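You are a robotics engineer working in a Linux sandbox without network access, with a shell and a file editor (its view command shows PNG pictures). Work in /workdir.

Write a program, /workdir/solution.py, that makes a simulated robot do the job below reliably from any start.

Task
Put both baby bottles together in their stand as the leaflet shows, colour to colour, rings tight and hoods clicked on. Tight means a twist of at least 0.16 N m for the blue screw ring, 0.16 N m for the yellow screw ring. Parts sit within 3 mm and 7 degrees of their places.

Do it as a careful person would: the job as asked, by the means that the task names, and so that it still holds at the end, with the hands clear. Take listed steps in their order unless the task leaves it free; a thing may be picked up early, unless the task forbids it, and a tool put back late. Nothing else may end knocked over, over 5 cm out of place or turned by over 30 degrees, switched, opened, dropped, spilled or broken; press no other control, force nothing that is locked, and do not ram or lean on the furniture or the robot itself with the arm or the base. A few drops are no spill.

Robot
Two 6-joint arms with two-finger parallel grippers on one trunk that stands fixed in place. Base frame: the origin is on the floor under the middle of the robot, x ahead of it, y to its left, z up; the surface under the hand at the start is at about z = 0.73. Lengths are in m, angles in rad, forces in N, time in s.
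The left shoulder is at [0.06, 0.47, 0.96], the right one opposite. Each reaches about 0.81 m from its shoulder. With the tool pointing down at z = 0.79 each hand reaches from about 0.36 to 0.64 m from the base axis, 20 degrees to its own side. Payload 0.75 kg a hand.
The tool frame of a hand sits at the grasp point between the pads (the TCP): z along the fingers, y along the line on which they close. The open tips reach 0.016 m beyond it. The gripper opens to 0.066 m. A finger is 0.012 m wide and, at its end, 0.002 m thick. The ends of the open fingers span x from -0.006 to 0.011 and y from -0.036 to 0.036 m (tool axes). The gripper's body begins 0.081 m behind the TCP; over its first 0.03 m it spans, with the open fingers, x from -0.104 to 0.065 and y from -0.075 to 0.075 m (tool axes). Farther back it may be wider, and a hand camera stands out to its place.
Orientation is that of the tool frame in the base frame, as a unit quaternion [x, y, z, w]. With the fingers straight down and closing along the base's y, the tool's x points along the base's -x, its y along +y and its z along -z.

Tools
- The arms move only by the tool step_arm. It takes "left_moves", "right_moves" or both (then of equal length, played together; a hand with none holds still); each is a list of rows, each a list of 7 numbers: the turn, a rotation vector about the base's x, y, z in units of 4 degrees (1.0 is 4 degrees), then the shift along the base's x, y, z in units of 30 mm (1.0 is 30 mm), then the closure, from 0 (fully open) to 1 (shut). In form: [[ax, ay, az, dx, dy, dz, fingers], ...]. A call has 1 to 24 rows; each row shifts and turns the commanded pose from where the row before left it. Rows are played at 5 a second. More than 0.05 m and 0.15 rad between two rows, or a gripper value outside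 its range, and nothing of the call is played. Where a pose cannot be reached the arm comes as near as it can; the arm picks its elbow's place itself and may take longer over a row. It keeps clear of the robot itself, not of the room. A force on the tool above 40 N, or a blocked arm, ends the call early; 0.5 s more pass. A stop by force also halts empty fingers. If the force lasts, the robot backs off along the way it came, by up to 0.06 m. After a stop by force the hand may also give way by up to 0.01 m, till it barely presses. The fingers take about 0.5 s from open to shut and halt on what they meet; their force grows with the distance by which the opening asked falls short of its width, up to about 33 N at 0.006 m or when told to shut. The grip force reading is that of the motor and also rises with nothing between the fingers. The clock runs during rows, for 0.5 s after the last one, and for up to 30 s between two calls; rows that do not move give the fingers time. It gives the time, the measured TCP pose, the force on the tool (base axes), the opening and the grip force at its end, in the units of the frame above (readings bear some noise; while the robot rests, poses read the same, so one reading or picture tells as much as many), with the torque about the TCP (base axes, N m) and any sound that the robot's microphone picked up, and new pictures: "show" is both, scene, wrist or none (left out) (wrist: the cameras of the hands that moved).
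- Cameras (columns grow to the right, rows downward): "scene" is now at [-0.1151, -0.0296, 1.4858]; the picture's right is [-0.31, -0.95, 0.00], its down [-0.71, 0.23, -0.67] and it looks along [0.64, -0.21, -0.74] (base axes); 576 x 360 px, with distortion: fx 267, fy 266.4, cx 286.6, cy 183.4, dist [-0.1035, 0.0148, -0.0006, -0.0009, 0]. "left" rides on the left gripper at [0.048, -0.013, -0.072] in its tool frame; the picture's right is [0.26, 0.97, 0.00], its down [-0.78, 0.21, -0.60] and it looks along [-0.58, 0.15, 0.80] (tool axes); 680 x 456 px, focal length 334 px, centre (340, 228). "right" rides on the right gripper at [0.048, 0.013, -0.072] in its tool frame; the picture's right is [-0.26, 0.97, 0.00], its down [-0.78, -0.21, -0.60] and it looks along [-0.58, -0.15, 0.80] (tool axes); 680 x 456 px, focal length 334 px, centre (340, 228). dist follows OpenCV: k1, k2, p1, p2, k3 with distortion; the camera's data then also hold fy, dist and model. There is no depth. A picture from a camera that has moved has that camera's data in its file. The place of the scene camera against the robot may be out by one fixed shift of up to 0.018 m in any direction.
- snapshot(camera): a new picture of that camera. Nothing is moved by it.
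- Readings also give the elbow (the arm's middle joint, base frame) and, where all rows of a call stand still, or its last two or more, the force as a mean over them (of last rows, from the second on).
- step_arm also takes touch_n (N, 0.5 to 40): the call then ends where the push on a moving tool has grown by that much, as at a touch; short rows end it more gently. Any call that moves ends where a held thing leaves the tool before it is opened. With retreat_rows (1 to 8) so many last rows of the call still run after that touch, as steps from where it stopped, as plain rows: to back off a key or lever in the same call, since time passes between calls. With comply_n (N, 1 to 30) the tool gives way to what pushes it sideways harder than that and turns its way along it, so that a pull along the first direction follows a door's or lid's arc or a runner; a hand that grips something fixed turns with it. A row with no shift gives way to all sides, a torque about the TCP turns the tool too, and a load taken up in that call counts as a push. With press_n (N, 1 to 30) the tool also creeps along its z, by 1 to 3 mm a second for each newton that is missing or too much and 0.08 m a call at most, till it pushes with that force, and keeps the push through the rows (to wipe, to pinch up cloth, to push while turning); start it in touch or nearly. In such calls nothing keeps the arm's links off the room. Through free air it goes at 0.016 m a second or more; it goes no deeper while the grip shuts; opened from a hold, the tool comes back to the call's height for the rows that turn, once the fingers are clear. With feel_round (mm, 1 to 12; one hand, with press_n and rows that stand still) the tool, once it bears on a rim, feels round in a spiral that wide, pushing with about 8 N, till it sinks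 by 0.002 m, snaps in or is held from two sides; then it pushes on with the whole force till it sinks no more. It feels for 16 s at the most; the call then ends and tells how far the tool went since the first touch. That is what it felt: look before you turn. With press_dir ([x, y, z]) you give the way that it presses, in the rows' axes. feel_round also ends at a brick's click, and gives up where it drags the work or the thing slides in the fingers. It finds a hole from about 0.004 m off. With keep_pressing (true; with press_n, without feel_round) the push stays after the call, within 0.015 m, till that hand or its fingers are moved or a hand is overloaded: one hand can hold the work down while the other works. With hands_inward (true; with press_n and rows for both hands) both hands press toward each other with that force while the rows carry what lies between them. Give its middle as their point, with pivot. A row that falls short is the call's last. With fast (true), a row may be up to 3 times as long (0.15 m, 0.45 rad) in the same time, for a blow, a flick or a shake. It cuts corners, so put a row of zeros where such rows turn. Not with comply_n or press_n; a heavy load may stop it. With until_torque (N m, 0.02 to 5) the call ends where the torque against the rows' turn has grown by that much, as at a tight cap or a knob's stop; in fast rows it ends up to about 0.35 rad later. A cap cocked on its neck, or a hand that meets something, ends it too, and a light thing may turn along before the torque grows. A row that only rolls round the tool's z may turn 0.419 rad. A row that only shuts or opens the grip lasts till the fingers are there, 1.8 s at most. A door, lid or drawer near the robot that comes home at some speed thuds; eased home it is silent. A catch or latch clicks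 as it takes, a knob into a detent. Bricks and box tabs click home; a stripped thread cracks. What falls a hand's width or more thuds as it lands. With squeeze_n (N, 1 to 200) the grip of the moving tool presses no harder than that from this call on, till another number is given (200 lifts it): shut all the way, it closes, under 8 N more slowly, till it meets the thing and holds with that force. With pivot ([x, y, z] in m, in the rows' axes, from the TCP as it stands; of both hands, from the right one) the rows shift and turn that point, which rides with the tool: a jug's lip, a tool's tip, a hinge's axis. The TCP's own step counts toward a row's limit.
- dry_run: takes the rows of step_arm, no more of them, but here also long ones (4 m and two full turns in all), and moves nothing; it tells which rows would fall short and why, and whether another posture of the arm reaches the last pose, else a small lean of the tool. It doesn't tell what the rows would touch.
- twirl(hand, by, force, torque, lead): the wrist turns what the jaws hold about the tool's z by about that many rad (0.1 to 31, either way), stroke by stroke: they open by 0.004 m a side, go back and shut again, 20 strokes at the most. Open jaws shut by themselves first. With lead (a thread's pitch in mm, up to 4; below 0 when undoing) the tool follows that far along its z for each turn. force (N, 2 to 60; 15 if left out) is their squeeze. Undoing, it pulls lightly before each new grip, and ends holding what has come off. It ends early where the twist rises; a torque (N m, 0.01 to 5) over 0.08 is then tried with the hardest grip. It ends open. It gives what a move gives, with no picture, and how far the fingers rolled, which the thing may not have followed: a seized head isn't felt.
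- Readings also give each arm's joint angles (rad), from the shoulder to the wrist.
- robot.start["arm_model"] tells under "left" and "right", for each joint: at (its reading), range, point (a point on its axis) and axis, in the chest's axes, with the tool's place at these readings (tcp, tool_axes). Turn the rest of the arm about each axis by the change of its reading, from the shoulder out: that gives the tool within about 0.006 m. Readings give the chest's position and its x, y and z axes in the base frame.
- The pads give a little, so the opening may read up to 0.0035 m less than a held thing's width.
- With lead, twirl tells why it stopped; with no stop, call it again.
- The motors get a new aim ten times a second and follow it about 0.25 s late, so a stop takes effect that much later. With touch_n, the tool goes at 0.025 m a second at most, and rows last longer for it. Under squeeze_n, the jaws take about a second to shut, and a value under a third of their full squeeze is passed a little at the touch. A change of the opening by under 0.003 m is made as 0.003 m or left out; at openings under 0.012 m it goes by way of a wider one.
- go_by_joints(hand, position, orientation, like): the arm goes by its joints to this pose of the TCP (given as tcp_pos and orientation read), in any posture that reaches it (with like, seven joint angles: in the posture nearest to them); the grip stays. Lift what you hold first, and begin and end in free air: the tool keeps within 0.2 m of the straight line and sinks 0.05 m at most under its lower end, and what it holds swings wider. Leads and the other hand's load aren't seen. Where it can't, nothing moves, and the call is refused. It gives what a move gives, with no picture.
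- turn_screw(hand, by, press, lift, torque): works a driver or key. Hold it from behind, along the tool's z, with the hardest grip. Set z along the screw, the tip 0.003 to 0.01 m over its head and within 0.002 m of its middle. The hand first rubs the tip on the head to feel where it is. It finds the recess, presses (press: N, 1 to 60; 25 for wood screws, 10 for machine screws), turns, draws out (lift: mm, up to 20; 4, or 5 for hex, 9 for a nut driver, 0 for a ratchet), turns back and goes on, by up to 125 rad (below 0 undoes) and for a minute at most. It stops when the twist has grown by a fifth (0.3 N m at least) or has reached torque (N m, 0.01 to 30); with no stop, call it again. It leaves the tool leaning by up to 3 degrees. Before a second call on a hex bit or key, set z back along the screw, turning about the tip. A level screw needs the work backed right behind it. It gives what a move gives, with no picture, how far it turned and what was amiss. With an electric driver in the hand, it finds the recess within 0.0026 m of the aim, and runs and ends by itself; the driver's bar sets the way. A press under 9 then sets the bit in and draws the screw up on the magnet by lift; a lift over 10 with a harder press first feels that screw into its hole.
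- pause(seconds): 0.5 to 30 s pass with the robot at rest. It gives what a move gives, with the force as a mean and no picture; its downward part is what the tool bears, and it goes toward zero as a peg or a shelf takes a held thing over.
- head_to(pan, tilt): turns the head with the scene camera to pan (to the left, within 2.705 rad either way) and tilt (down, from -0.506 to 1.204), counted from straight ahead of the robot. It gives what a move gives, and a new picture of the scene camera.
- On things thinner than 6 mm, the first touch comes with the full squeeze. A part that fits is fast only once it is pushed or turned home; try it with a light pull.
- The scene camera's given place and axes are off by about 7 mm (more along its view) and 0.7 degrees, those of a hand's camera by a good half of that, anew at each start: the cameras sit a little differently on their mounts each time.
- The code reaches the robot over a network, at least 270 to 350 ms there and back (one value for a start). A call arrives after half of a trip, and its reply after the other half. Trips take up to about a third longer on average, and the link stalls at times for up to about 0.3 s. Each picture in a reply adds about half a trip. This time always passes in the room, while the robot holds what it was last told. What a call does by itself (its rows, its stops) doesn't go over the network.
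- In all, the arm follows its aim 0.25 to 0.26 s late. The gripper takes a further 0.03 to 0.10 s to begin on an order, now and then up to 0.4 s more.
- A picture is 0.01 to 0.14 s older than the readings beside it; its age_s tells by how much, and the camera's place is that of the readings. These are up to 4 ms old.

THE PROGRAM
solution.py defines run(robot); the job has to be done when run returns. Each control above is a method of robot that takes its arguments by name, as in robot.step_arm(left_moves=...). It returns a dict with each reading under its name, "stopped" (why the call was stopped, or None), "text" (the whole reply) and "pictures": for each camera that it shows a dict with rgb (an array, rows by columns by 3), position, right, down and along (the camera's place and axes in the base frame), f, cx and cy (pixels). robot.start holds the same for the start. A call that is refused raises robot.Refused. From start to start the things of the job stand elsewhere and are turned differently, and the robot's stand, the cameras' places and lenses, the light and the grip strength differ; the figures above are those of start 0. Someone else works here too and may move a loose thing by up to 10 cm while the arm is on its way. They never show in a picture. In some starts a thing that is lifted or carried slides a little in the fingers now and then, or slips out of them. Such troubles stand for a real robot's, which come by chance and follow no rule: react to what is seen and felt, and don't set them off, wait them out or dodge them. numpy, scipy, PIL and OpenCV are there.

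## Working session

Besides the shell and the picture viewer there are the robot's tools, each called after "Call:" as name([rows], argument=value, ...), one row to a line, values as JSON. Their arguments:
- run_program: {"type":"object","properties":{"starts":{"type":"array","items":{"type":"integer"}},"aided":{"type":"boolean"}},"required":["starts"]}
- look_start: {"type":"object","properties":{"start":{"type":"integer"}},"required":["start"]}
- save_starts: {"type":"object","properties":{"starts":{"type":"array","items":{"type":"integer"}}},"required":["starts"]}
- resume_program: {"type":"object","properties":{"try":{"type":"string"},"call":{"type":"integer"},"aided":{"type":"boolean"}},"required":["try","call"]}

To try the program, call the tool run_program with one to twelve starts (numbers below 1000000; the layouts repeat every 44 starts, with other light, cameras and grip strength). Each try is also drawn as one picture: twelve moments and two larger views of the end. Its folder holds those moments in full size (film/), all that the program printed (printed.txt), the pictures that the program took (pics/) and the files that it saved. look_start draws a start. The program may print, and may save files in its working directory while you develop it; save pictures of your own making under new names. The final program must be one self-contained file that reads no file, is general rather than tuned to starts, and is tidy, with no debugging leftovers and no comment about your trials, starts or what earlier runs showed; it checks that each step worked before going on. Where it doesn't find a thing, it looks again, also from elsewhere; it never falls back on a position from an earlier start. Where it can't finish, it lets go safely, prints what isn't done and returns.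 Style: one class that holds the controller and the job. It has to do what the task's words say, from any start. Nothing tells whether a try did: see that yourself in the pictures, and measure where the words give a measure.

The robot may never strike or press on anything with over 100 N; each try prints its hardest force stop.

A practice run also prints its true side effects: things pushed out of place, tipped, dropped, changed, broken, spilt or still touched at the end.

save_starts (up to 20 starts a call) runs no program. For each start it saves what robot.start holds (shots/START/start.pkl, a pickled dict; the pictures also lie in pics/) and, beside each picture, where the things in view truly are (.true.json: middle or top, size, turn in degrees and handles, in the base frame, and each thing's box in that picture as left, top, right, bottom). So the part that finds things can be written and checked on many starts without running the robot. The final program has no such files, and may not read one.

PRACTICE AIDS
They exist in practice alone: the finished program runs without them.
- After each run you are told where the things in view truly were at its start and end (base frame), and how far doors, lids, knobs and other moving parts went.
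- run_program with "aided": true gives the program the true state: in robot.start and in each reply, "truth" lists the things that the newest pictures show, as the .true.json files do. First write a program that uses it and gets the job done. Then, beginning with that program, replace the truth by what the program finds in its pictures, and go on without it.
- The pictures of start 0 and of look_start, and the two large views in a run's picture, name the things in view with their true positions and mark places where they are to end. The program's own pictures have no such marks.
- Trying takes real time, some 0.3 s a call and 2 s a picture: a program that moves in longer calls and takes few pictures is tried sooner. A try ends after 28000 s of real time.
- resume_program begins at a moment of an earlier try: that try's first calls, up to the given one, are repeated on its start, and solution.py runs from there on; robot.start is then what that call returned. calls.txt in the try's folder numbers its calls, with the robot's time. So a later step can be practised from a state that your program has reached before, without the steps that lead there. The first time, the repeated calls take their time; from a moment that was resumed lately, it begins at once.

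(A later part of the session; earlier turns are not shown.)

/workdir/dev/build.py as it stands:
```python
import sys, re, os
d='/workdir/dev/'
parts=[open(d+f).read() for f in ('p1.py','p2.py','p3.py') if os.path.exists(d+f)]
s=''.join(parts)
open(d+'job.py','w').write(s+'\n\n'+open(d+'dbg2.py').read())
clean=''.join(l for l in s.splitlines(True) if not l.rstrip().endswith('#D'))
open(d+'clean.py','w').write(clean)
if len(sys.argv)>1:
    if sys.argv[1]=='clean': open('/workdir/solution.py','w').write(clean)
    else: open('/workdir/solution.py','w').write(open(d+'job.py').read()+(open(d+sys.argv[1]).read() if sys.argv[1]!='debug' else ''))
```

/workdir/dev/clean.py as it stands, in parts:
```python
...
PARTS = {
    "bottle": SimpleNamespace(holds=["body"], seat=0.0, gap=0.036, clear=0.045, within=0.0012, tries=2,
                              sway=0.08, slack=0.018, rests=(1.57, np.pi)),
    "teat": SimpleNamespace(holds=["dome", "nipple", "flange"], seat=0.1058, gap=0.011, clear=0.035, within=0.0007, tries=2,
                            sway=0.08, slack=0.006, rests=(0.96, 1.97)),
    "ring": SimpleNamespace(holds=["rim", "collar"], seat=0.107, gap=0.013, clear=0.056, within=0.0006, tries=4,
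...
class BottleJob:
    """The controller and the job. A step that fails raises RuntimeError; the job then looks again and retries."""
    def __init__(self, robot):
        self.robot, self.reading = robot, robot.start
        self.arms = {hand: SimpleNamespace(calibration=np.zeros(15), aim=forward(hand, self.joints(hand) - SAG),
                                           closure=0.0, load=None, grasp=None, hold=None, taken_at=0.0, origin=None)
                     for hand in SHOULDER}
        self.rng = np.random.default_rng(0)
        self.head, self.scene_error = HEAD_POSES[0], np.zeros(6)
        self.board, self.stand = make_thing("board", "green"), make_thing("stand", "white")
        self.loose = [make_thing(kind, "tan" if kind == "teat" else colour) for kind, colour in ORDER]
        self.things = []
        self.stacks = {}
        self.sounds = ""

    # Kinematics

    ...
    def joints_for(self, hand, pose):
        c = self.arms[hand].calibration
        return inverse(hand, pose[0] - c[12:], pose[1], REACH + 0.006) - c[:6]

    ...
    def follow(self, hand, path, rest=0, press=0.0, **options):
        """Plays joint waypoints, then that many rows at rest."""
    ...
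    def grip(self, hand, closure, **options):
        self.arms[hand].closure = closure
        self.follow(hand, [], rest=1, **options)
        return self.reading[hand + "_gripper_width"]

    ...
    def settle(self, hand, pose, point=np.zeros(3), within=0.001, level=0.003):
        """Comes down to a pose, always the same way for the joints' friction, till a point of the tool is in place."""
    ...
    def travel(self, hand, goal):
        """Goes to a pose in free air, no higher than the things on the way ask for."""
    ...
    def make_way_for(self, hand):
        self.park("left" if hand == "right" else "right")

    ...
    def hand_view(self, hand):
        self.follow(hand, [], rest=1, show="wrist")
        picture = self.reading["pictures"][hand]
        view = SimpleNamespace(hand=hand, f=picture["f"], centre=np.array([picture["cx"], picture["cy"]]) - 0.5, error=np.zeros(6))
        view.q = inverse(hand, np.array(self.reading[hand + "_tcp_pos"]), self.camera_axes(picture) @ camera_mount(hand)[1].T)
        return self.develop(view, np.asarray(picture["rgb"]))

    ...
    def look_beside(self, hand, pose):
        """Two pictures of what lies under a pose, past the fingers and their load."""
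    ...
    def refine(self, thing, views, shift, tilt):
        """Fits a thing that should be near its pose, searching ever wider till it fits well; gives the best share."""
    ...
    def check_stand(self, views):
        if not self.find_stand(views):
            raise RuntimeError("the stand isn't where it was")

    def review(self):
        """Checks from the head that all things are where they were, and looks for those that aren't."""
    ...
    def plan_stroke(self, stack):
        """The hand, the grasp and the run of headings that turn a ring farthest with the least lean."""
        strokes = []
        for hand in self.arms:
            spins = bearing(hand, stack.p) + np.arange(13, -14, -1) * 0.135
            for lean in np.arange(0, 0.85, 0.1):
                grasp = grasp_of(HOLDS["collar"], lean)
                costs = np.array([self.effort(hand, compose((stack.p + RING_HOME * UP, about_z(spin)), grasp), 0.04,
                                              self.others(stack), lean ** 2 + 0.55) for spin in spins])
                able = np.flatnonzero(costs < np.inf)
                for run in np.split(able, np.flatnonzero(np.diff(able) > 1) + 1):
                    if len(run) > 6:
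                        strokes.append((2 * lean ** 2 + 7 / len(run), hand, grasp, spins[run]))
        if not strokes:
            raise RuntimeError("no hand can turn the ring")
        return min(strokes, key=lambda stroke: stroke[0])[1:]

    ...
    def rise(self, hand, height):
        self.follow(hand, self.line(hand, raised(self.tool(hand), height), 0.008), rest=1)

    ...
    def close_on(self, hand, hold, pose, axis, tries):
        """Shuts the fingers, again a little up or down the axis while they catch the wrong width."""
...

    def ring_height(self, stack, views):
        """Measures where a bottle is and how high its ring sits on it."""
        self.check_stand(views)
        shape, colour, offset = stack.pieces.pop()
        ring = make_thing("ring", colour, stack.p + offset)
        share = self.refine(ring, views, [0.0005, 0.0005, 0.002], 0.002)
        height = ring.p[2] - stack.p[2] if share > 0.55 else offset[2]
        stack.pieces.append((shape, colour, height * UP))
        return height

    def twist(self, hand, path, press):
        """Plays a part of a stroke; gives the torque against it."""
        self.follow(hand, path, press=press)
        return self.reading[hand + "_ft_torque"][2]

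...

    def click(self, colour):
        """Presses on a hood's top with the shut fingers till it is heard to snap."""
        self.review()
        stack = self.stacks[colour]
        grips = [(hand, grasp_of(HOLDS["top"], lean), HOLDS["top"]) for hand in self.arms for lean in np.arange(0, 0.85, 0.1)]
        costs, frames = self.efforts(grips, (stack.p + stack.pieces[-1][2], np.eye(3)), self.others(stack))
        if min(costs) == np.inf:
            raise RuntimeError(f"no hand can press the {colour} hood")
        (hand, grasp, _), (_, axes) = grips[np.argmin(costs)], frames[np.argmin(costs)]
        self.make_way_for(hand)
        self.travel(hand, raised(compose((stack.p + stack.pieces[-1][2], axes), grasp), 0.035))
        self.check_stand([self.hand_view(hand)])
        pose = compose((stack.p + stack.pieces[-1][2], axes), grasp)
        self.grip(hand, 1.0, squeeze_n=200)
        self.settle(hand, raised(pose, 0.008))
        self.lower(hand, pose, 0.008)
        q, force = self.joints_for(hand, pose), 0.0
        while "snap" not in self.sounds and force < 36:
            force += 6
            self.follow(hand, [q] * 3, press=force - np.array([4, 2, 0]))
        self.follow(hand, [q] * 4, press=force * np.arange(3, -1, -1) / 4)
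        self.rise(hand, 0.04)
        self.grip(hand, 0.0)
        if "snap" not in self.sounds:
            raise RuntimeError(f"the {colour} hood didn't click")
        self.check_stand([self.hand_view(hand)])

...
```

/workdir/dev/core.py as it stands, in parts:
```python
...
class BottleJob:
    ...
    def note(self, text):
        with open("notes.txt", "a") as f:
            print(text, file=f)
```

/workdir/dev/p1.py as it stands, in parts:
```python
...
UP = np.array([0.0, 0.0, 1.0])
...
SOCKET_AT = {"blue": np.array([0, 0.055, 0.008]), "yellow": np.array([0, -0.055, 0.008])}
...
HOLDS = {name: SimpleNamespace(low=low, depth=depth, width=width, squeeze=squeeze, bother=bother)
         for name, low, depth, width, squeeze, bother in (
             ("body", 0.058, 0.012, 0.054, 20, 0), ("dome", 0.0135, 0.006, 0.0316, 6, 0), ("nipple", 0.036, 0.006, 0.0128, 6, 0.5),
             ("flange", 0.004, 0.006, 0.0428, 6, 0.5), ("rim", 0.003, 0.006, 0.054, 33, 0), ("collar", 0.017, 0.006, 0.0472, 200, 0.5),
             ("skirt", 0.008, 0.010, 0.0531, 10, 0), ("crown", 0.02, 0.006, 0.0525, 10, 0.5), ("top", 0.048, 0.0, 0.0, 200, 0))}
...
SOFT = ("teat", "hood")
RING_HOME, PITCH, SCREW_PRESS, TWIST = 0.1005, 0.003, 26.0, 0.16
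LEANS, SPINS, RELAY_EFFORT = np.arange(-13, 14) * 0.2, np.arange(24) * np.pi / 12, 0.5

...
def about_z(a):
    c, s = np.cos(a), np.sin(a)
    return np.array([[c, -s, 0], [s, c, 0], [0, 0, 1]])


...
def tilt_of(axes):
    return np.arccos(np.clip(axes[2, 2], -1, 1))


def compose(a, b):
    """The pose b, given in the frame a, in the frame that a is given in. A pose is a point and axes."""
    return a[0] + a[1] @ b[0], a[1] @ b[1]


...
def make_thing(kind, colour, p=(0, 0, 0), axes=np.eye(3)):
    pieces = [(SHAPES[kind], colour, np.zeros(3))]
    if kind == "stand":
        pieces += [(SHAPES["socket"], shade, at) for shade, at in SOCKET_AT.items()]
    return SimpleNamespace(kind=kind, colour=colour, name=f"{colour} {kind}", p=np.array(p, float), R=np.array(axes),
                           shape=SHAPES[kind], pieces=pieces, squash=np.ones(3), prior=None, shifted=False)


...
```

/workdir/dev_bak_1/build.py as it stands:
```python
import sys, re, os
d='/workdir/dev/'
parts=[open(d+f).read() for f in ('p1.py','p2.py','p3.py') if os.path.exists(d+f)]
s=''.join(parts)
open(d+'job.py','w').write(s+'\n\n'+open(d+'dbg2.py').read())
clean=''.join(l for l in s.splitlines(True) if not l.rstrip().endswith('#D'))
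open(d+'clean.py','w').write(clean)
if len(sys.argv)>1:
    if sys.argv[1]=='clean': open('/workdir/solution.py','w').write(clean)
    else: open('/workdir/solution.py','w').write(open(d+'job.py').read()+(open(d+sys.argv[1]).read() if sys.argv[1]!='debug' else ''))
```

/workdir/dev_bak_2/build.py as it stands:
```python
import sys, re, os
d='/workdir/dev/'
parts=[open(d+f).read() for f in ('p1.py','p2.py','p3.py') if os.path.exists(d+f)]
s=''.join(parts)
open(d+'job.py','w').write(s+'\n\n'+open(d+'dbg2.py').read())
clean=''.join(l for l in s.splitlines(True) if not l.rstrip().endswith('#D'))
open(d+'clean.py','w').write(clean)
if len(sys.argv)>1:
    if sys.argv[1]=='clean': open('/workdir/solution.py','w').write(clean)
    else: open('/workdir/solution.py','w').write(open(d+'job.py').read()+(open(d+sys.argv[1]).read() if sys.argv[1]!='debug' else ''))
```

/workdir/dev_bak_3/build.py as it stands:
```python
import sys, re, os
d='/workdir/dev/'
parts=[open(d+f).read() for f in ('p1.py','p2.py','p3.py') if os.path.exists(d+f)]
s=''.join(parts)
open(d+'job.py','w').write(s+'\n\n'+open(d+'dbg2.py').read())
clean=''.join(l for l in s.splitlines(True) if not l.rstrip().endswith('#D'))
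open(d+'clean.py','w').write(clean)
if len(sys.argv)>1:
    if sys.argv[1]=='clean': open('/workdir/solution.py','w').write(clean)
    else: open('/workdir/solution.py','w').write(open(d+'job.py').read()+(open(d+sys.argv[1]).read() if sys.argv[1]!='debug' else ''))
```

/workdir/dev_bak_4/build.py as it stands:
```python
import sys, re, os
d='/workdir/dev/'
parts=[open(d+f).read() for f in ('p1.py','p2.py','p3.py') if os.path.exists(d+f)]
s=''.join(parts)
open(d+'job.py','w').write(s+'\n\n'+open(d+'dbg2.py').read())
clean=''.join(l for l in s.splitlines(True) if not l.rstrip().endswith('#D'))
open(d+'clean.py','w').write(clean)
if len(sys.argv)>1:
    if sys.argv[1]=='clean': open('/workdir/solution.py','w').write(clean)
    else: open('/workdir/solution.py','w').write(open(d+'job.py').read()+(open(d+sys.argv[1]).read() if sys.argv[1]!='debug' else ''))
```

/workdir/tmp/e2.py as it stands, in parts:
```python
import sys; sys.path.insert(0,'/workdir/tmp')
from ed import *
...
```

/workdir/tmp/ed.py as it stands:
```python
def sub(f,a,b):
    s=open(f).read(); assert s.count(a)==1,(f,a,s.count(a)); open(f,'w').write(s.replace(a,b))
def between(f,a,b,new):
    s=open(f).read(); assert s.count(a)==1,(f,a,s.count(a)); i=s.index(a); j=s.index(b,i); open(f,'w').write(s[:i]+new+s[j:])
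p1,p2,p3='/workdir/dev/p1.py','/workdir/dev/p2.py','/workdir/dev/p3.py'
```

```bash
cd /workdir && mkdir -p dev_bak_5 && cp dev/p?.py dev/dbg2.py dev_bak_5/ && cat > tmp/e1.py <<'EOF'
import sys; sys.path.insert(0,'/workdir/tmp')
from ed import *
sub(p1,"RING_HOME, PITCH, SCREW_PRESS, TWIST = 0.1005, 0.003, 26.0, 0.16\n",
'''RING_HOME, PITCH, TWIST = 0.1005, 0.003, 0.16
# A ring's turn counts in degrees from where its thread takes. The push on it keeps the bottle from turning along, but
# makes the thread prone to jam, so it is light where the ring comes down on the teat and grows with the twist.
ROW_TURN, FEEL_FROM, FLANGE_FROM, SEAT_FROM = 7.7, 600, 700, 820
PUSH_BY_TURN, FIRM_PUSH = ((660, 690, 750, 850), (22, 16, 16, 28)), 34
''')
sub(p2,"        self.stacks = {}\n",'''        self.stacks = {}
        self.threads = {colour: SimpleNamespace(turned=0.0, way=1, stalls=0, jams=0, back_to=0.0, seat_from=SEAT_FROM,
                                                running=[], twist=0.0) for colour in SOCKET_AT}
''')
sub(p3,"np.arange(13, -14, -1) * 0.135","np.radians(np.arange(13, -14, -1) * ROW_TURN)")
between(p3,"    def ring_height(self, stack, views):","    def click(self, colour):",'''    def ring_is_down(self, stack, views):
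        self.check_stand(views)
        shape, colour, offset = stack.pieces.pop()
        ring = make_thing("ring", colour, stack.p + offset)
        share = self.refine(ring, views, [0.0005, 0.0005, 0.002], 0.002)
        stack.pieces.append((shape, colour, offset))
        self.note(f"   ring {share:.2f} height {offset[2] * 1000:.1f} -> {(ring.p[2] - stack.p[2]) * 1000:.1f} {self.true_ring(colour)}")  #D
        return share < 0.55 or ring.p[2] - stack.p[2] < RING_HOME + 0.0042

    @staticmethod
    def feel_thread(thread, by, push, twist):
        """Keeps count of a ring's turn and sets the way to turn it; tells whether it is tight.

        A ring stalls where the twist nears what the bottle's foot can hold under that push. If it stays so well before
        the thread's end, it has jammed: it is backed off and run down afresh."""
        if thread.way > 0 and thread.turned < FLANGE_FROM and not thread.stalls:
            thread.running.append(twist)
        thread.twist = thread.way * twist - np.median(thread.running)
        stalled = thread.twist > np.clip(0.0075 * push - 0.05, 0.05, 1.1 * TWIST)
        thread.turned += thread.way * (by - stalled * (by if thread.stalls else ROW_TURN))
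        thread.stalls = stalled * (thread.stalls + 1)
        if thread.way < 0 and thread.stalls > 15:
            thread.way, thread.seat_from = 1, 0
        elif thread.way < 0 and thread.turned < thread.back_to:
            thread.way = 1
        elif thread.way > 0 and thread.stalls > 2 and thread.twist > 1.1 * TWIST:
            if thread.turned > thread.seat_from:
                return True
            print(f"The ring jams after {thread.turned:.0f} degrees and is backed off.")
            thread.way, thread.jams = -1, thread.jams + 1
            thread.back_to = min(FEEL_FROM - 20 * thread.jams, thread.turned - 120)
            thread.seat_from -= 15 * thread.jams
        return False

    def stroke(self, hand, thread, pose, at, last):
        """Turns the gripped ring from one heading toward the first or the last, near home bit by bit.

        Gives the heading at which it ended and whether the ring is tight."""
        thread.turned -= 2 * thread.way  # Lost in the pads.
        path, surplus, press, tight, ended = [self.joints_for(hand, pose(at, thread.turned, -0.0015))], 5.0, 0.0, False, False
        while not (tight or ended):
            way, free = thread.way, (FEEL_FROM - thread.turned) / ROW_TURN if thread.way > 0 and not thread.stalls else 0
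            rows = np.arange(1, 1 + min(max(2, int(free)), last - at if way > 0 else at))
            turned = thread.turned + way * rows * ROW_TURN
            wanted = min(np.interp(turned[-1], *PUSH_BY_TURN) + 9 * thread.stalls, FIRM_PUSH)
            shares = np.r_[[] if press else [0.3, 0.6, 0.9], np.ones(len(rows))]
            path = path[:0 if press else 1] * 3 + [self.joints_for(hand, pose(at + way * row, angle, -0.0015))
                                                   for row, angle in zip(rows, turned)]
            at, press = at + way * len(rows), max(3.0, wanted - surplus)
            self.follow(hand, path, press=press * shares)
            force, torque = self.reading[hand + "_ft_force"], self.reading[hand + "_ft_torque"]
            surplus += 0.6 * max(force[2] - wanted, np.linalg.norm(force) - FIRM_PUSH - 2)
            tight = self.feel_thread(thread, len(rows) * ROW_TURN, force[2], torque[2])
            self.note(f"      turn {way * len(rows)} F {force} T {torque} want {wanted:.0f} press {press:.0f} count {thread.turned:.0f} rise {thread.twist:.2f} stalls {thread.stalls}")  #D
            ended = thread.way > way or at == (last if thread.way > 0 else 0)
        self.follow(hand, path[-1:] * 3, press=press * np.array([2, 1, 0]) / 3)
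        return at, tight

    def tighten(self, colour):
        """Screws a ring down stroke by stroke, always about the same axis, so that the stand doesn't wander."""
        self.review()
        stack, thread = self.stacks[colour], self.threads[colour]
        hand, grasp, spins = self.plan_stroke(stack)
        self.note(f"   stroke {hand} lean {np.pi - tilt_of(grasp[1]):.2f} spins {spins[0]:.2f} {spins[-1]:.2f}")  #D

        def pose(heading, turned, above=0.0):
            return compose((foot + (ring_height(turned) + above) * UP, about_z(spins[heading])), grasp)

        foot, last = stack.p, len(spins) - 1
        self.make_way_for(hand)
        self.check_stand(self.look_beside(hand, pose(last // 2, SEAT_FROM, 0.06)))
        foot, at, tight = stack.p, 4, False
        self.travel(hand, pose(at, thread.turned, 0.05))
        self.settle(hand, pose(at, thread.turned, 0.024), within=0.004)
        while not tight and thread.turned < SEAT_FROM + 500:
            first = 0 if thread.way > 0 else last
            headings = range(at, -1, -1) if thread.way > 0 else range(at, last + 1)
            self.follow(hand, [self.joints_for(hand, pose(heading, thread.turned, 0.024)) for heading in headings])
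            self.check_stand([self.hand_view(hand)])
            self.note(f"   count {thread.turned:.0f} off {np.round((stack.p - foot) * 1000, 1)} {self.true_ring(colour)}")  #D
            if np.linalg.norm((stack.p - foot)[:2]) > 0.004:
                foot = stack.p
            self.settle(hand, pose(first, thread.turned), within=0.0012, level=0.0016)
            self.close_on(hand, HOLDS["collar"], pose(first, thread.turned), UP, 3)
            at, tight = self.stroke(hand, thread, pose, first, last)
            stack.pieces[-1] = (*stack.pieces[-1][:2], ring_height(thread.turned) * UP)
            self.grip(hand, 0.0)
            self.rise(hand, 0.055 if tight else 0.02)
        if not (tight and self.ring_is_down(stack, [self.hand_view(hand)])):
            raise RuntimeError(f"the {colour} ring isn't tight")
        print(f"The {colour} ring is tight after {thread.turned:.0f} degrees, with {thread.twist:.2f} N m more twist than it ran with.")

''')
EOF
python3 tmp/e1.py; sed -n 108,175p dev/p1.py
```

```text
def invert(pose):
    return -pose[0] @ pose[1], pose[1].T


def raised(pose, height):
    return pose[0] + height * UP, pose[1]


def spun(pose, angle):
    return pose[0], pose[1] @ about_z(angle)


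def bearing(hand, p):
    return np.arctan2(p[1] - SHOULDER[hand][1], p[0] - SHOULDER[hand][0])


# The arm

def tool_axes(heading, lean):
    """Fingers down, closing across the heading, their tips leaning along it."""
    return about_z(heading) @ about_y(np.pi - lean)


def grasp_of(hold, lean):
    """The tool's pose in the frame of a part that it grips."""
    depth = max(hold.depth, 0.009 * np.sin(lean) ** 4)
    crossing = hold.low + TIP_WIDTH / 2 * abs(np.sin(lean)) + depth * max(np.cos(lean), 0)
    axes = tool_axes(0, lean)
    return crossing * UP + depth * axes[:, 2] - axes @ FINGERTIP, axes


def forward(hand, q):
    waist = about_z(q[0])
    forearm = waist @ about_y(q[1] + q[2])
    axes = forearm @ about_z(q[3]) @ about_y(q[4]) @ about_z(q[5])
    elbow = SHOULDER[hand] + UPPER_ARM * waist @ about_y(q[1] + UPPER_ARM_BEND)[:, 2]
    return elbow + FOREARM * forearm[:, 2] + HAND * axes[:, 2], axes


def inverse(hand, p, axes, reach=UPPER_ARM + FOREARM - 1e-4):
    wrist = p - HAND * axes[:, 2] - SHOULDER[hand]
    d = np.clip(np.linalg.norm(wrist), 0.05, reach)
    waist = np.arctan2(wrist[1], wrist[0])
    slope = np.arctan2(np.hypot(wrist[0], wrist[1]), wrist[2])
    upper = slope - np.arccos((UPPER_ARM ** 2 + d * d - FOREARM ** 2) / (2 * UPPER_ARM * d))
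    fore = slope + np.arccos((FOREARM ** 2 + d * d - UPPER_ARM ** 2) / (2 * FOREARM * d))
    rest = (about_z(waist) @ about_y(fore)).T @ axes
    roll, pitch = np.arctan2(rest[1, 2], rest[0, 2]), np.arccos(np.clip(rest[2, 2], -1, 1))
    rest = (about_z(roll) @ about_y(pitch)).T @ rest
    shoulder = upper - UPPER_ARM_BEND
    return np.array([waist, shoulder, fore - shoulder, roll, pitch, np.arctan2(rest[1, 0], rest[0, 0])])


def jacobian(hand, q):
    p, axes = forward(hand, q)
    moved = [forward(hand, q + d) for d in np.eye(6) * 1e-5]
    return np.column_stack([np.r_[a - p, turn_of(b @ axes.T)] for a, b in moved]) / 1e-5


def camera_mount(hand):
    side = 1 if hand == "right" else -1
    right, along = unit(np.array([-0.256 * side, 0.9666, 0])), unit(np.array([-0.5767, -0.153 * side, 0.8027]))
    down = unit(np.cross(along, right))
    return np.array([0.0485, 0.013 * side, -0.0724]), np.column_stack([np.cross(down, along), down, along])
```

```bash
cd /workdir && cat > tmp/e2.py <<'EOF'
import sys; sys.path.insert(0,'/workdir/tmp')
from ed import *
sub(p1,'''def bearing(hand, p):''','''def ring_height(turned):
    """How high a ring's foot is over its bottle's after so many degrees."""
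    return np.clip(PARTS["ring"].seat - PITCH * turned / 360, RING_HOME, PARTS["ring"].seat)


def bearing(hand, p):''')
EOF
python3 tmp/e2.py; python3 dev/build.py debug
cat > tmp/mc.py <<'EOF'
import sys,io,contextlib; sys.path.insert(0,'/workdir/dev')
import numpy as np, clean as c
from types import SimpleNamespace as NS
def trial(seed,sig,n,pcatch):
    r=np.random.default_rng(seed)
    J=c.BottleJob.__new__(c.BottleJob)
    S=NS(a=0.,catch=None,two=False,spin=0.,grip=False,bias=0,strokes=0,seat=r.uniform(859,870),mu=r.uniform(.009,.0115),armed=True)
    bias=r.normal(0,sig*.7,40); bias=np.convolve(bias,np.ones(3)/3**.5,'same'); fb=np.cumsum(r.normal(.25,1.2,40)).clip(-2,12)+r.uniform(0,4)
    J.threads={'blue':NS(turned=0.0, way=1, stalls=0, jams=0, back_to=0.0, seat_from=c.SEAT_FROM,running=[], twist=0.0)}
    J.stacks={'blue':NS(p=np.zeros(3),pieces=[(0,0,0)])}
    for f in 'review make_way_for check_stand look_beside travel hand_view rise'.split(): setattr(J,f,lambda *a,**k:None)
    J.ring_is_down=lambda *a:True
    J.plan_stroke=lambda s:('left',(np.zeros(3),np.eye(3)),np.radians(-np.arange(n)*c.ROW_TURN+100))
    J.joints_for=lambda h,p:100-np.degrees(np.arctan2(p[1][1,0],p[1][0,0]))
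    def settle(h,p,**k): S.spin=J.joints_for(h,p)
    J.settle=settle
    def close(*a): S.grip=True; S.strokes+=1; S.lost=r.uniform(1,4)
    J.close_on=close; J.grip=lambda *a:setattr(S,'grip',False)
    def follow(h,path,press=0):
        if not S.grip: return
        T=0;F=0
        for q,p in zip(path,np.broadcast_to(press,len(path))):
            d=q-S.spin; S.spin=q; i=int(round(q/c.ROW_TURN)); F=p+fb[i]; hold=S.mu*(F+r.normal(0,1.5))
            if abs(d)<1e-6: continue
            w=np.sign(d); d-=w*S.lost; S.lost=0
            if S.a<600: S.catch=None; S.armed=True
            if S.armed and S.a>650:
                S.armed=False
                if r.random()<pcatch: S.catch=r.choice([713,720,745,760,790,823],p=[.3,.2,.15,.15,.12,.08]); S.two=r.random()<.4
            need=.05+np.interp(S.a+d,[750,860],[0,.15])
            lim=min(S.seat,S.catch or 999)
            if w<0 and S.two and S.catch and S.a>=S.catch: need=.33
            if need>hold: T=hold
            elif S.a+d>lim: S.a=lim; T=hold
            else: S.a+=d*(1-.08*(need/hold)**2*1.5); T=need
            T=w*(T+.07+bias[i])+r.normal(0,sig*.7)
        J.reading={'left_ft_force':[3,3,F+r.normal()],'left_ft_torque':[0,0,T]}
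    J.follow=follow
    try:
        with contextlib.redirect_stdout(io.StringIO()): J.tighten('blue')
    except RuntimeError: return 0,S.strokes,9,0
    t=J.threads['blue']
    return S.a>=852,S.strokes,t.jams,t.turned-S.a
for sig in (.03,.05):
  for n in (13,27):
    for pc in (0,.3):
        R=np.array([trial(s,sig,n,pc) for s in range(400)],float)
        print(sig,n,pc,'ok %.3f strokes %.1f jams %.2f err %.0f+-%.0f'%(*R.mean(0),R[:,3].std()))
EOF
python3 tmp/mc.py
```

```text
0.03 13 0 ok 1.000 strokes 10.6 jams 0.00 err 4+-12
0.03 13 0.3 ok 0.938 strokes 12.5 jams 0.41 err 5+-14
0.03 27 0 ok 1.000 strokes 5.0 jams 0.01 err 2+-12
0.03 27 0.3 ok 0.943 strokes 5.6 jams 0.36 err 3+-12
0.05 13 0 ok 1.000 strokes 11.2 jams 0.09 err -4+-22
0.05 13 0.3 ok 0.940 strokes 13.2 jams 0.52 err -2+-25
0.05 27 0 ok 1.000 strokes 5.2 jams 0.07 err -8+-22
0.05 27 0.3 ok 0.945 strokes 5.9 jams 0.43 err -3+-24
```

Call:
run_program(starts=[28,9], aided=true)

```text
start 28: the program ran to its end; ended at 1572 s after 627 calls; force stops 0; side effects: none; picture: runs/058_start28/film.png
truly, at the start (base frame, m): blue baby bottle middle [0.569, -0.078, 0.796], turned -90.0 degrees; bottle teat middle [0.355, -0.289, 0.764], turned -146.0 degrees; yellow baby bottle middle [0.527, -0.262, 0.796], turned -79.0 degrees; bottle teat middle [0.54, 0.027, 0.764], turned 41.0 degrees; blue screw ring middle [0.349, -0.18, 0.75], turned -97.0 degrees; blue bottle hood middle [0.334, -0.072, 0.764], turned -134.0 degrees; yellow screw ring middle [0.323, 0.158, 0.75], turned -160.0 degrees; yellow bottle hood middle [0.502, -0.36, 0.76], turned 83.0 degrees; bottle stand middle [0.45, -0.065, 0.759], turned -90.0 degrees; green draining board middle [0.42, -0.065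, 0.735], turned -90.0 degrees
truly, at the end (base frame, m): blue baby bottle middle [0.451, -0.013, 0.804], turned -126.0 degrees; bottle teat middle [0.448, -0.123, 0.878], turned 179.0 degrees; yellow baby bottle middle [0.449, -0.123, 0.804], turned -109.0 degrees; bottle teat middle [0.451, -0.013, 0.878], turned 19.0 degrees; blue screw ring middle [0.451, -0.013, 0.859], turned 124.0 degrees; blue bottle hood middle [0.451, -0.013, 0.887], turned -150.0 degrees; yellow screw ring middle [0.449, -0.123, 0.859], turned -3.0 degrees; yellow bottle hood middle [0.449, -0.123, 0.887], turned 131.0 degrees
Trouble: the left arm stopped short: stopped in row 1 (left hand): the held thing left the tool; the commanded pose is now the measured one
The blue ring is tight after 865 degrees, with 0.33 N m more twist than it ran with.
The yellow ring is tight after 860 degrees, with 0.33 N m more twist than it ran with.
Both bottles are together in the stand.

start 9: the program ran to its end; ended at 1271 s after 509 calls; force stops 4, the hardest at 42 N; side effects: blue ring is still touched; picture: runs/058_start9/film.png
truly, at the start (base frame, m): blue baby bottle middle [0.556, 0.19, 0.796], turned -122.0 degrees; bottle teat middle [0.364, -0.043, 0.764], turned -63.0 degrees; yellow baby bottle middle [0.501, -0.164, 0.796], turned -177.0 degrees; bottle teat middle [0.406, -0.208, 0.764], turned 17.0 degrees; blue screw ring middle [0.608, -0.18, 0.75], turned 116.0 degrees; blue bottle hood middle [0.48, 0.217, 0.764], turned 90.0 degrees; yellow screw ring middle [0.377, 0.062, 0.75], turned -73.0 degrees; yellow bottle hood middle [0.474, -0.32, 0.759], turned -150.0 degrees; green draining board middle [0.47, -0.015, 0.735], turned -90.0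 degrees; bottle stand middle [0.5, -0.015, 0.759], turned -90.0 degrees
truly, at the end (base frame, m): blue baby bottle middle [0.495, 0.043, 0.806], turned -173.0 degrees; bottle teat middle [0.495, 0.043, 0.88], turned -88.0 degrees; yellow baby bottle middle [0.491, -0.065, 0.804], turned -162.0 degrees; bottle teat middle [0.491, -0.065, 0.878], turned 13.0 degrees; blue screw ring middle [0.495, 0.043, 0.861], turned 63.0 degrees; blue bottle hood middle [0.48, 0.217, 0.764], turned 90.0 degrees; yellow screw ring middle [0.377, 0.062, 0.75], turned -73.0 degrees; yellow bottle hood middle [0.474, -0.32, 0.759], turned -150.0 degrees; bottle stand middle [0.493, -0.011, 0.759], turned -93.0 degrees; green draining board middle [0.47, -0.015, 0.735], turned -90.0 degrees; bottle leaflet middle [0.761, 0.111, 0.863], turned -93.0 degrees
Trouble: the left arm stopped short: out of reach
Trouble: the tan teat isn't where it was
The ring jams after 808 degrees and is backed off.
Trouble: the left arm stopped short: stopped in row 2 (left hand): the force on the tool passed its limit at 42 N (the readings are from after the stop); the commanded pose is now the measured one
Trouble: the left arm stopped short: stopped in row 5 (left hand): the force on the tool passed its limit at 40 N (the readings are from after the stop); the commanded pose is now the measured one
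Trouble: the left arm stopped short: stopped in row 5 (left hand): the force on the tool passed its limit at 40 N (the readings are from after the stop); the commanded pose is now the measured one
Trouble: the left arm stopped short: stopped in row 5 (left hand): the force on the tool passed its limit at 40 N (the readings are from after the stop); the commanded pose is now the measured one
debug stop
```

```bash
cd /workdir; for r in 058_start28 058_start9; do echo "#### $r"; grep -E "^== tighten|turn -?[0-9]|count|stroke|!!|  ring " runs/$r/notes.txt | cut -c1-150; done
```

```text
#### 058_start28
  !! the left arm stopped short: stopped in row 1 (left hand): the held thing left the tool; the commanded pose is now the measured one t=177.7 calls=
== tighten the blue ring  call 287 t=757.0 cpu 55
   stroke right lean 0.30 spins 1.66 0.05
   count 0 off [ 0.  -0.6  0.9] TRUE z 0.855 rel 32 bottle -69.0 [0.45, -0.011, 0.804] stand yaw -90.0
      turn 12 F [-4.6, -7.2, 20.4] T [0.16, -0.1, 0.12] want 22 press 17 count 90 rise 0.00 stalls 0
   count 90 off [ 0.4 -1.2  0.8] TRUE z 0.854 rel 300 bottle -70.0 [0.45, -0.012, 0.804] stand yaw -90.0
      turn 12 F [-3.9, -4.6, 19.1] T [0.27, -0.07, 0.14] want 22 press 17 count 181 rise 0.01 stalls 0
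   count 181 off [ 0.3 -1.4  0.8] TRUE z 0.853 rel 209 bottle -71.0 [0.45, -0.012, 0.804] stand yaw -90.0
      turn 12 F [-4.5, -6.6, 20.9] T [0.16, -0.03, 0.12] want 22 press 17 count 271 rise 0.00 stalls 0
   count 271 off [ 1.  -1.4  0.8] TRUE z 0.853 rel 117 bottle -71.0 [0.451, -0.012, 0.804] stand yaw -90.0
      turn 12 F [-4.6, -7.1, 21.4] T [0.01, -0.04, 0.13] want 22 press 17 count 362 rise 0.01 stalls 0
   count 362 off [ 0.3 -0.5  0.8] TRUE z 0.852 rel 25 bottle -69.0 [0.45, -0.011, 0.804] stand yaw -90.0
      turn 12 F [-4.8, -6.4, 20.5] T [0.21, 0.02, 0.12] want 22 press 17 count 452 rise 0.00 stalls 0
   count 452 off [ 1. -1.  1.] TRUE z 0.851 rel 295 bottle -70.0 [0.451, -0.011, 0.804] stand yaw -90.0
      turn 12 F [-4.8, -6.5, 20.3] T [0.22, -0.04, 0.14] want 22 press 17 count 542 rise 0.02 stalls 0
   count 542 off [ 0.8 -1.4  1.1] TRUE z 0.85 rel 204 bottle -71.0 [0.451, -0.012, 0.804] stand yaw -90.0
      turn 7 F [3.2, 3.6, 21.0] T [0.12, -0.03, 0.12] want 22 press 17 count 594 rise 0.00 stalls 0
      turn 2 F [-3.3, -5.1, 20.2] T [0.19, -0.07, 0.13] want 22 press 18 count 610 rise 0.01 stalls 0
      turn 2 F [-3.6, -5.1, 21.6] T [0.08, -0.08, 0.15] want 22 press 19 count 625 rise 0.02 stalls 0
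      turn 1 F [-3.2, -5.8, 21.5] T [0.15, -0.08, 0.15] want 22 press 19 count 633 rise 0.02 stalls 0
   count 633 off [ 0.4 -1.7  0.7] TRUE z 0.85 rel 112 bottle -71.0 [0.45, -0.012, 0.804] stand yaw -90.0
      turn 2 F [5.3, 6.4, 24.1] T [-0.03, 0.2, 0.13] want 22 press 17 count 646 rise 0.00 stalls 0
      turn 2 F [5.8, 6.5, 21.2] T [-0.01, 0.17, 0.08] want 22 press 15 count 662 rise -0.05 stalls 0
      turn 2 F [1.7, 2.2, 18.8] T [-0.01, 0.0, 0.13] want 19 press 13 count 677 rise 0.00 stalls 0
      turn 2 F [-3.0, -3.5, 14.3] T [0.13, -0.01, 0.11] want 16 press 10 count 692 rise -0.02 stalls 0
      turn 2 F [-2.6, -3.3, 15.4] T [0.05, -0.04, 0.12] want 16 press 11 count 708 rise -0.01 stalls 0
      turn 2 F [-3.3, -5.7, 15.6] T [-0.01, 0.0, 0.14] want 16 press 11 count 723 rise 0.01 stalls 0
   count 723 off [ 0.1 -1.9  1. ] TRUE z 0.849 rel 22 bottle -73.0 [0.45, -0.012, 0.804] stand yaw -90.0
      turn 2 F [4.3, 5.7, 16.5] T [-0.04, 0.03, 0.09] want 16 press 11 count 737 rise -0.04 stalls 0
      turn 2 F [4.4, 4.9, 16.6] T [0.03, 0.22, 0.08] want 16 press 11 count 752 rise -0.05 stalls 0
      turn 2 F [3.8, 5.2, 18.2] T [-0.16, 0.01, 0.1] want 18 press 13 count 767 rise -0.03 stalls 0
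      turn 2 F [-0.8, -1.3, 17.0] T [0.09, 0.02, 0.11] want 20 press 14 count 783 rise -0.02 stalls 0
      turn 2 F [-2.8, -4.6, 21.4] T [0.22, -0.06, 0.16] want 22 press 18 count 798 rise 0.03 stalls 0
      turn 2 F [-2.6, -6.5, 22.2] T [0.24, -0.08, 0.19] want 24 press 20 count 814 rise 0.06 stalls 0
   count 814 off [ 0.9 -1.9  1. ] TRUE z 0.849 rel 294 bottle -77.0 [0.45, -0.012, 0.804] stand yaw -90.0
      turn 2 F [8.5, 9.7, 24.7] T [-0.07, 0.0, 0.18] want 25 press 20 count 827 rise 0.05 stalls 0
      turn 2 F [10.4, 11.1, 26.5] T [-0.06, 0.06, 0.21] want 27 press 22 count 842 rise 0.08 stalls 0
      turn 2 F [10.2, 11.7, 28.3] T [-0.06, 0.1, 0.26] want 28 press 24 count 858 rise 0.13 stalls 0
      turn 2 F [-1.9, -3.3, 24.2] T [0.23, -0.26, 0.34] want 28 press 23 count 865 rise 0.21 stalls 1
      turn 2 F [-4.5, -8.7, 30.4] T [0.32, -0.11, 0.41] want 34 press 32 count 865 rise 0.28 stalls 2
      turn 2 F [-5.1, -9.4, 35.0] T [0.06, -0.12, 0.46] want 34 press 34 count 865 rise 0.33 stalls 3
   ring 0.90 height 100.5 -> 101.2 TRUE z 0.849 rel 250 bottle -125.0 [0.45, -0.013, 0.804] stand yaw -90.0
== tighten the yellow ring  call 442 t=1129.3 cpu 63
   stroke right lean 0.00 spins 2.46 -1.03
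   count 0 off [ 1.1 -0.7  0.9] TRUE z 0.855 rel 250 bottle -65.0 [0.451, -0.122, 0.804] stand yaw -90.0
      turn 26 F [0.7, 0.0, 23.2] T [0.05, -0.1, 0.12] want 22 press 17 count 198 rise 0.00 stalls 0
   count 198 off [ 0.7 -1.1  1. ] TRUE z 0.853 rel 51 bottle -66.0 [0.45, -0.122, 0.804] stand yaw -90.0
      turn 26 F [3.4, 4.0, 26.2] T [-0.05, 0.06, 0.16] want 22 press 17 count 396 rise 0.02 stalls 0
   count 396 off [ 1.3 -0.1  0.1] TRUE z 0.852 rel 212 bottle -67.0 [0.451, -0.122, 0.804] stand yaw -90.0
      turn 26 F [2.3, 2.5, 25.8] T [0.04, 0.16, 0.13] want 22 press 17 count 595 rise 0.00 stalls 0
   count 595 off [ 0.8 -0.5  0.4] TRUE z 0.85 rel 14 bottle -69.0 [0.451, -0.122, 0.804] stand yaw -90.0
      turn 2 F [-1.9, -0.7, 21.5] T [-0.11, -0.04, 0.13] want 22 press 17 count 608 rise 0.00 stalls 0
      turn 2 F [0.9, 0.8, 20.3] T [-0.17, 0.0, 0.13] want 22 press 17 count 623 rise 0.00 stalls 0
      turn 2 F [0.3, 0.3, 20.4] T [-0.07, -0.08, 0.13] want 22 press 18 count 639 rise 0.00 stalls 0
      turn 2 F [0.5, 0.8, 21.6] T [-0.17, 0.1, 0.13] want 22 press 19 count 654 rise 0.00 stalls 0
      turn 2 F [-0.5, -0.5, 20.5] T [-0.06, -0.05, 0.14] want 20 press 18 count 670 rise 0.01 stalls 0
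      turn 2 F [3.0, 2.9, 18.9] T [-0.19, 0.04, 0.15] want 17 press 14 count 685 rise 0.02 stalls 0
      turn 2 F [-2.3, -2.1, 16.3] T [0.08, 0.02, 0.1] want 16 press 12 count 700 rise -0.03 stalls 0
      turn 2 F [3.0, 2.2, 16.6] T [0.04, 0.08, 0.1] want 16 press 12 count 716 rise -0.03 stalls 0
      turn 2 F [-0.7, 0.6, 15.2] T [0.09, -0.02, 0.1] want 16 press 12 count 731 rise -0.03 stalls 0
      turn 2 F [4.7, 3.6, 16.2] T [0.15, 0.0, 0.1] want 16 press 12 count 747 rise -0.03 stalls 0
      turn 2 F [3.8, 4.0, 17.0] T [0.0, 0.1, 0.13] want 17 press 13 count 762 rise 0.00 stalls 0
      turn 2 F [0.7, 0.7, 19.3] T [0.16, -0.1, 0.13] want 19 press 15 count 777 rise 0.00 stalls 0
      turn 2 F [3.3, 2.5, 21.0] T [0.15, -0.08, 0.17] want 21 press 17 count 793 rise 0.04 stalls 0
   count 793 off [-0.1 -1.7  1.2] TRUE z 0.849 rel 178 bottle -73.0 [0.449, -0.123, 0.804] stand yaw -90.0
      turn 2 F [-4.0, -2.5, 20.5] T [0.11, -0.35, 0.18] want 23 press 18 count 806 rise 0.05 stalls 0
      turn 2 F [-3.6, -2.2, 23.8] T [-0.02, 0.01, 0.15] want 25 press 21 count 822 rise 0.02 stalls 0
      turn 2 F [-3.2, -2.8, 25.7] T [0.03, -0.1, 0.17] want 26 press 23 count 837 rise 0.04 stalls 0
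      turn 2 F [-5.5, -4.7, 27.7] T [-0.11, 0.02, 0.22] want 28 press 25 count 852 rise 0.09 stalls 0
      turn 2 F [-3.8, -5.0, 26.7] T [0.05, -0.05, 0.35] want 28 press 25 count 860 rise 0.22 stalls 1
      turn 2 F [-2.7, -3.4, 34.5] T [0.07, 0.19, 0.41] want 34 press 32 count 860 rise 0.28 stalls 2
      turn 2 F [-1.3, -1.7, 36.1] T [0.24, 0.13, 0.46] want 34 press 32 count 860 rise 0.33 stalls 3
   ring 0.77 height 100.5 -> 102.4 TRUE z 0.849 rel 105 bottle -108.0 [0.448, -0.123, 0.804] stand yaw -90.0
#### 058_start9
  !! the left arm stopped short: out of reach t=201.5 calls=71
  !! the tan teat isn't where it was t=606.5 calls=241
== tighten the blue ring  call 343 t=855.0 cpu 62
   stroke left lean 0.40 spins 0.17 -1.71
   count 0 off [-0.6 -1.3  1.1] TRUE z 0.855 rel 297 bottle -136.0 [0.501, 0.039, 0.804] stand yaw -90.0
      turn 14 F [-6.3, 2.6, 19.6] T [0.09, -0.38, 0.13] want 22 press 17 count 106 rise 0.00 stalls 0
   count 106 off [-2.  -1.5  0.9] TRUE z 0.854 rel 192 bottle -138.0 [0.5, 0.039, 0.804] stand yaw -90.0
      turn 14 F [-6.3, 2.0, 20.2] T [-0.08, -0.32, 0.13] want 22 press 17 count 212 rise 0.00 stalls 0
   count 212 off [-2.9  0.3  0.8] TRUE z 0.853 rel 84 bottle -138.0 [0.499, 0.04, 0.804] stand yaw -90.0
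      turn 14 F [-7.6, 2.5, 20.1] T [0.02, -0.31, 0.14] want 22 press 17 count 317 rise 0.01 stalls 0
   count 317 off [-2.8 -0.   1.1] TRUE z 0.852 rel 336 bottle -138.0 [0.499, 0.04, 0.804] stand yaw -90.0
      turn 14 F [-5.9, 2.8, 19.2] T [0.06, -0.24, 0.13] want 22 press 17 count 423 rise 0.00 stalls 0
   count 423 off [-2.2 -1.3  1.2] TRUE z 0.851 rel 228 bottle -138.0 [0.5, 0.039, 0.804] stand yaw -90.0
      turn 14 F [-7.6, 3.1, 21.2] T [0.08, -0.24, 0.14] want 22 press 17 count 529 rise 0.01 stalls 0
   count 529 off [-3.  -0.3  1.1] TRUE z 0.851 rel 121 bottle -138.0 [0.499, 0.04, 0.804] stand yaw -90.0
      turn 9 F [-3.4, 0.9, 19.1] T [0.08, -0.28, 0.1] want 22 press 17 count 596 rise -0.03 stalls 0
      turn 2 F [-4.8, 1.0, 21.1] T [0.03, -0.27, 0.13] want 22 press 19 count 612 rise 0.00 stalls 0
      turn 2 F [-7.5, 3.1, 22.2] T [0.1, -0.31, 0.15] want 22 press 19 count 627 rise 0.02 stalls 0
      turn 1 F [-8.2, 4.1, 21.2] T [-0.02, -0.23, 0.14] want 22 press 19 count 635 rise 0.01 stalls 0
   count 635 off [-3.2  0.5  1. ] TRUE z 0.85 rel 14 bottle -138.0 [0.499, 0.041, 0.804] stand yaw -90.0
      turn 2 F [6.3, -7.8, 21.6] T [0.1, -0.08, 0.15] want 22 press 17 count 648 rise 0.01 stalls 0
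      turn 2 F [6.5, -7.2, 21.6] T [0.22, 0.03, 0.08] want 21 press 17 count 664 rise -0.05 stalls 0
      turn 2 F [5.4, -4.8, 16.5] T [0.15, 0.0, 0.07] want 18 press 13 count 679 rise -0.06 stalls 0
      turn 2 F [-2.4, 1.4, 13.6] T [-0.05, -0.31, 0.09] want 16 press 12 count 694 rise -0.04 stalls 0
      turn 2 F [-3.1, 1.9, 15.9] T [-0.02, -0.19, 0.11] want 16 press 14 count 710 rise -0.02 stalls 0
      turn 2 F [-4.1, 1.9, 16.2] T [0.07, -0.27, 0.11] want 16 press 14 count 725 rise -0.02 stalls 0
      turn 2 F [-4.4, 1.5, 16.0] T [-0.01, -0.37, 0.12] want 16 press 13 count 741 rise -0.01 stalls 0
   count 741 off [-3.9  0.2  0.9] TRUE z 0.849 rel 267 bottle -139.0 [0.498, 0.041, 0.804] stand yaw -90.0
      turn 2 F [3.7, -4.2, 17.9] T [0.2, -0.02, 0.12] want 16 press 11 count 754 rise -0.01 stalls 0
      turn 2 F [5.1, -4.5, 18.1] T [0.22, -0.01, 0.07] want 18 press 12 count 769 rise -0.06 stalls 0
      turn 2 F [6.6, -5.6, 19.6] T [0.3, -0.11, 0.09] want 20 press 14 count 785 rise -0.04 stalls 0
      turn 2 F [1.6, -1.8, 21.3] T [0.07, -0.18, 0.1] want 22 press 17 count 800 rise -0.03 stalls 0
      turn 2 F [-3.1, 0.5, 21.9] T [0.06, -0.3, 0.34] want 24 press 19 count 808 rise 0.21 stalls 1
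      turn 2 F [-9.4, 4.0, 31.6] T [0.12, -0.2, 0.43] want 34 press 30 count 808 rise 0.30 stalls 2
      turn 2 F [-14.5, 5.0, 33.5] T [0.28, -0.18, 0.42] want 34 press 32 count 808 rise 0.29 stalls 3
  !! the left arm stopped short: stopped in row 2 (left hand): the force on the tool passed its limit at 42 N (the readings are from after the stop); 
   stroke left lean 0.30 spins 0.03 -1.58
   count 808 off [-0.9  1.1  1.2] TRUE z 0.849 rel 202 bottle 178.0 [0.495, 0.044, 0.804] stand yaw -93.0
  !! the left arm stopped short: stopped in row 5 (left hand): the force on the tool passed its limit at 40 N (the readings are from after the stop); 
   stroke left lean 0.30 spins 0.17 -1.58
   count 810 off [-0.3  1.2  0.9] TRUE z 0.849 rel 216 bottle 180.0 [0.495, 0.045, 0.804] stand yaw -93.0
  !! the left arm stopped short: stopped in row 5 (left hand): the force on the tool passed its limit at 40 N (the readings are from after the stop); 
   stroke left lean 0.30 spins 0.17 -1.71
   count 812 off [-0.2  1.2  1. ] TRUE z 0.849 rel 229 bottle 180.0 [0.496, 0.043, 0.804] stand yaw -93.0
  !! the left arm stopped short: stopped in row 5 (left hand): the force on the tool passed its limit at 40 N (the readings are from after the stop); 
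```

```bash
cd /workdir && cat tmp/tr.sh; sh tmp/tr.sh 058_start28 14 | cut -c1-220; sh tmp/tr.sh 058_start9 10 | head -40 | cut -c1-260
```

```text
#!/bin/bash
# usage: tr.sh RUN [lines before] [extra exclusion]
grep -v "guess\|confirm \|turn [0-9]${3}" runs/$1/notes.txt | cut -c1-180 | awk -v n=${2:-10} '/!!/{for(i=NR-n;i<NR;i++) if(i>last) print a[i]; print; print "-----"; last=NR} {a[NR]=$0}'
== look at the table  call 0 t=0.0 cpu 0
calibrate green board 0.94 white stand 0.94 blue bottle 0.92 yellow bottle 0.95 tan teat 0.92 tan teat 0.90 blue ring 0.88 yellow ring 0.83 blue hood 0.98 yellow hood 0.98
calibrate green board 0.94 white stand 0.94 blue bottle 0.92 yellow bottle 0.95 tan teat 0.92 tan teat 0.90 blue ring 0.88 yellow ring 0.83 blue hood 0.98 yellow hood 0.97
== put the bottle for the blue socket in place  call 45 t=126.0 cpu 17
   plan tan teat->blue left lean 0.40 low 0.0135 cost 0.43+1.08 from [0.546 0.021 0.741] to [0.35  0.054 0.74 ] tilt 0.00 early True
      near tan teat 0.88 moved [-0.5 -0.5  0.4]
      settle 0 miss [-1.8 -2.6 -4.5] 0.005
      settle 1 miss [-0.3  0.7 -0.2] 0.007
      lower 39 miss [-0.7  0.5  0.6] F [0.9, -2.0, 2.3] w 0.066
      lower 27 miss [ 0.1 -0.6  1.7] F [-1.4, 1.9, 2.8] w 0.066
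      lower 14 miss [-0.1  0.3 -1.7] F [1.1, -0.7, 1.4] w 0.066
      lower 2 miss [ 1.5 -0.8  3.7] F [-4.8, 5.7, 2.0] w 0.066
      lowered miss [ 1.4 -0.5  3.5] F [-8.0, 8.7, 2.6] w 0.066
   ! t=177.7 call 58 stopped in row 1 (left hand): the held thing left the tool; the commanded pose is now the measured one []
  !! the left arm stopped short: stopped in row 1 (left hand): the held thing left the tool; the commanded pose is now the measured one t=177.7 calls=58
-----
   ! t: 201.5
left_tcp_pos: [0.4928, 0.0453, 0.8807]
left_orientation: [0.391, 0.919, -0.046, 0.018]
left_ft_force: [-5.0, 4.6, -0.6]
left_ft_torque: [0.04, -0.07, -0.09]
left_gripper_width: 0.0525
left_finger_force: 19.2
left_joint angles: [0.752, 1.129, 0.0, 0.291, 0.075, 1.656, -0.044]
left_elbow: [0.277, 0.2671, 1.035]
left hand out of reach, approached as far as the arm can: row 1 (row 1: the arm 
  !! the left arm stopped short: out of reach t=201.5 calls=71
-----
      lined up 0.011 [0.3 0.6 0.5] tilt 0.034 TRUE d [ 1. -1.] z 0.866 tilt 0 mine z 0.8656
      lower 2 miss [-1.  -0.1  2. ] F [2.3, -1.2, 0.3] w 0.0269
      lowered miss [-2.1  1.8  0.1] F [4.8, -4.5, 4.1] w 0.0269
      held 0.96 w 0.0269 foot [11.8 -0.2 27. ] -> [12.2 -0.2 26.7] axis [-0.477 -0.002 -0.879] -> [-0.511  0.001 -0.859]
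      lined up 0 [ 1.7 -1.7 -0. ] tilt 0.033 TRUE d [ 1. -1.] z 0.854 tilt 1 mine z 0.8541
      stand 0.79 True moved [0.2 0.1 0.2] yaw 1.2
   on seat 0.96 [ 1.  -0.1  0.7] tilt 0.008 TRUE d [ 1. -1.] z 0.854 tilt 0 mine z 0.8549
== put the teat for the yellow socket in place  call 236 t=590.7 cpu 43
   plan tan teat->yellow right lean 0.20 low 0.0135 cost 0.10+0.20 from [ 0.404 -0.203  0.742] to [ 0.498 -0.064  0.854] tilt 0.00 early False
      near tan teat 0.00 moved [0. 0. 0.]
  !! the tan teat isn't where it was t=606.5 calls=241
-----
      settle 2 miss [-1.4  0.6 -1.9] 0.010
      settle 3 miss [0.6 0.7 0.9] 0.007
      gripped 0.0461 32.9
      stand 0.79 True moved [-0.4 -0.2 -0.1] yaw 2.9
   count 741 off [-3.9  0.2  0.9] TRUE z 0.849 rel 267 bottle -139.0 [0.498, 0.041, 0.804] stand yaw -90.0
      settle 0 miss [1.7 0.7 1. ] 0.006
      settle 1 miss [-1.3 -1.1 -0.6] 0.006
      settle 2 miss [-0.6 -0.1 -1.3] 0.010
      gripped 0.0461 32.6
   ! t=1116.4 call 449 stopped in row 2 (left hand): the force on the tool passed its limit at 42 N (the readings are from after the stop); the commanded pose is now the measured o
  !! the left arm stopped short: stopped in row 2 (left hand): the force on the tool passed its limit at 42 N (the readings are from after the stop); the commanded pose is now the 
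-----
      stand 0.85 True moved [ 0.3 -0.2 -0.2] yaw -2.0
   stroke left lean 0.30 spins 0.03 -1.58
      stand 0.70 True moved [0.4 0.5 0.4] yaw -1.5
      settle 0 miss [ -4.1   0.5 -15.9] 0.037
```

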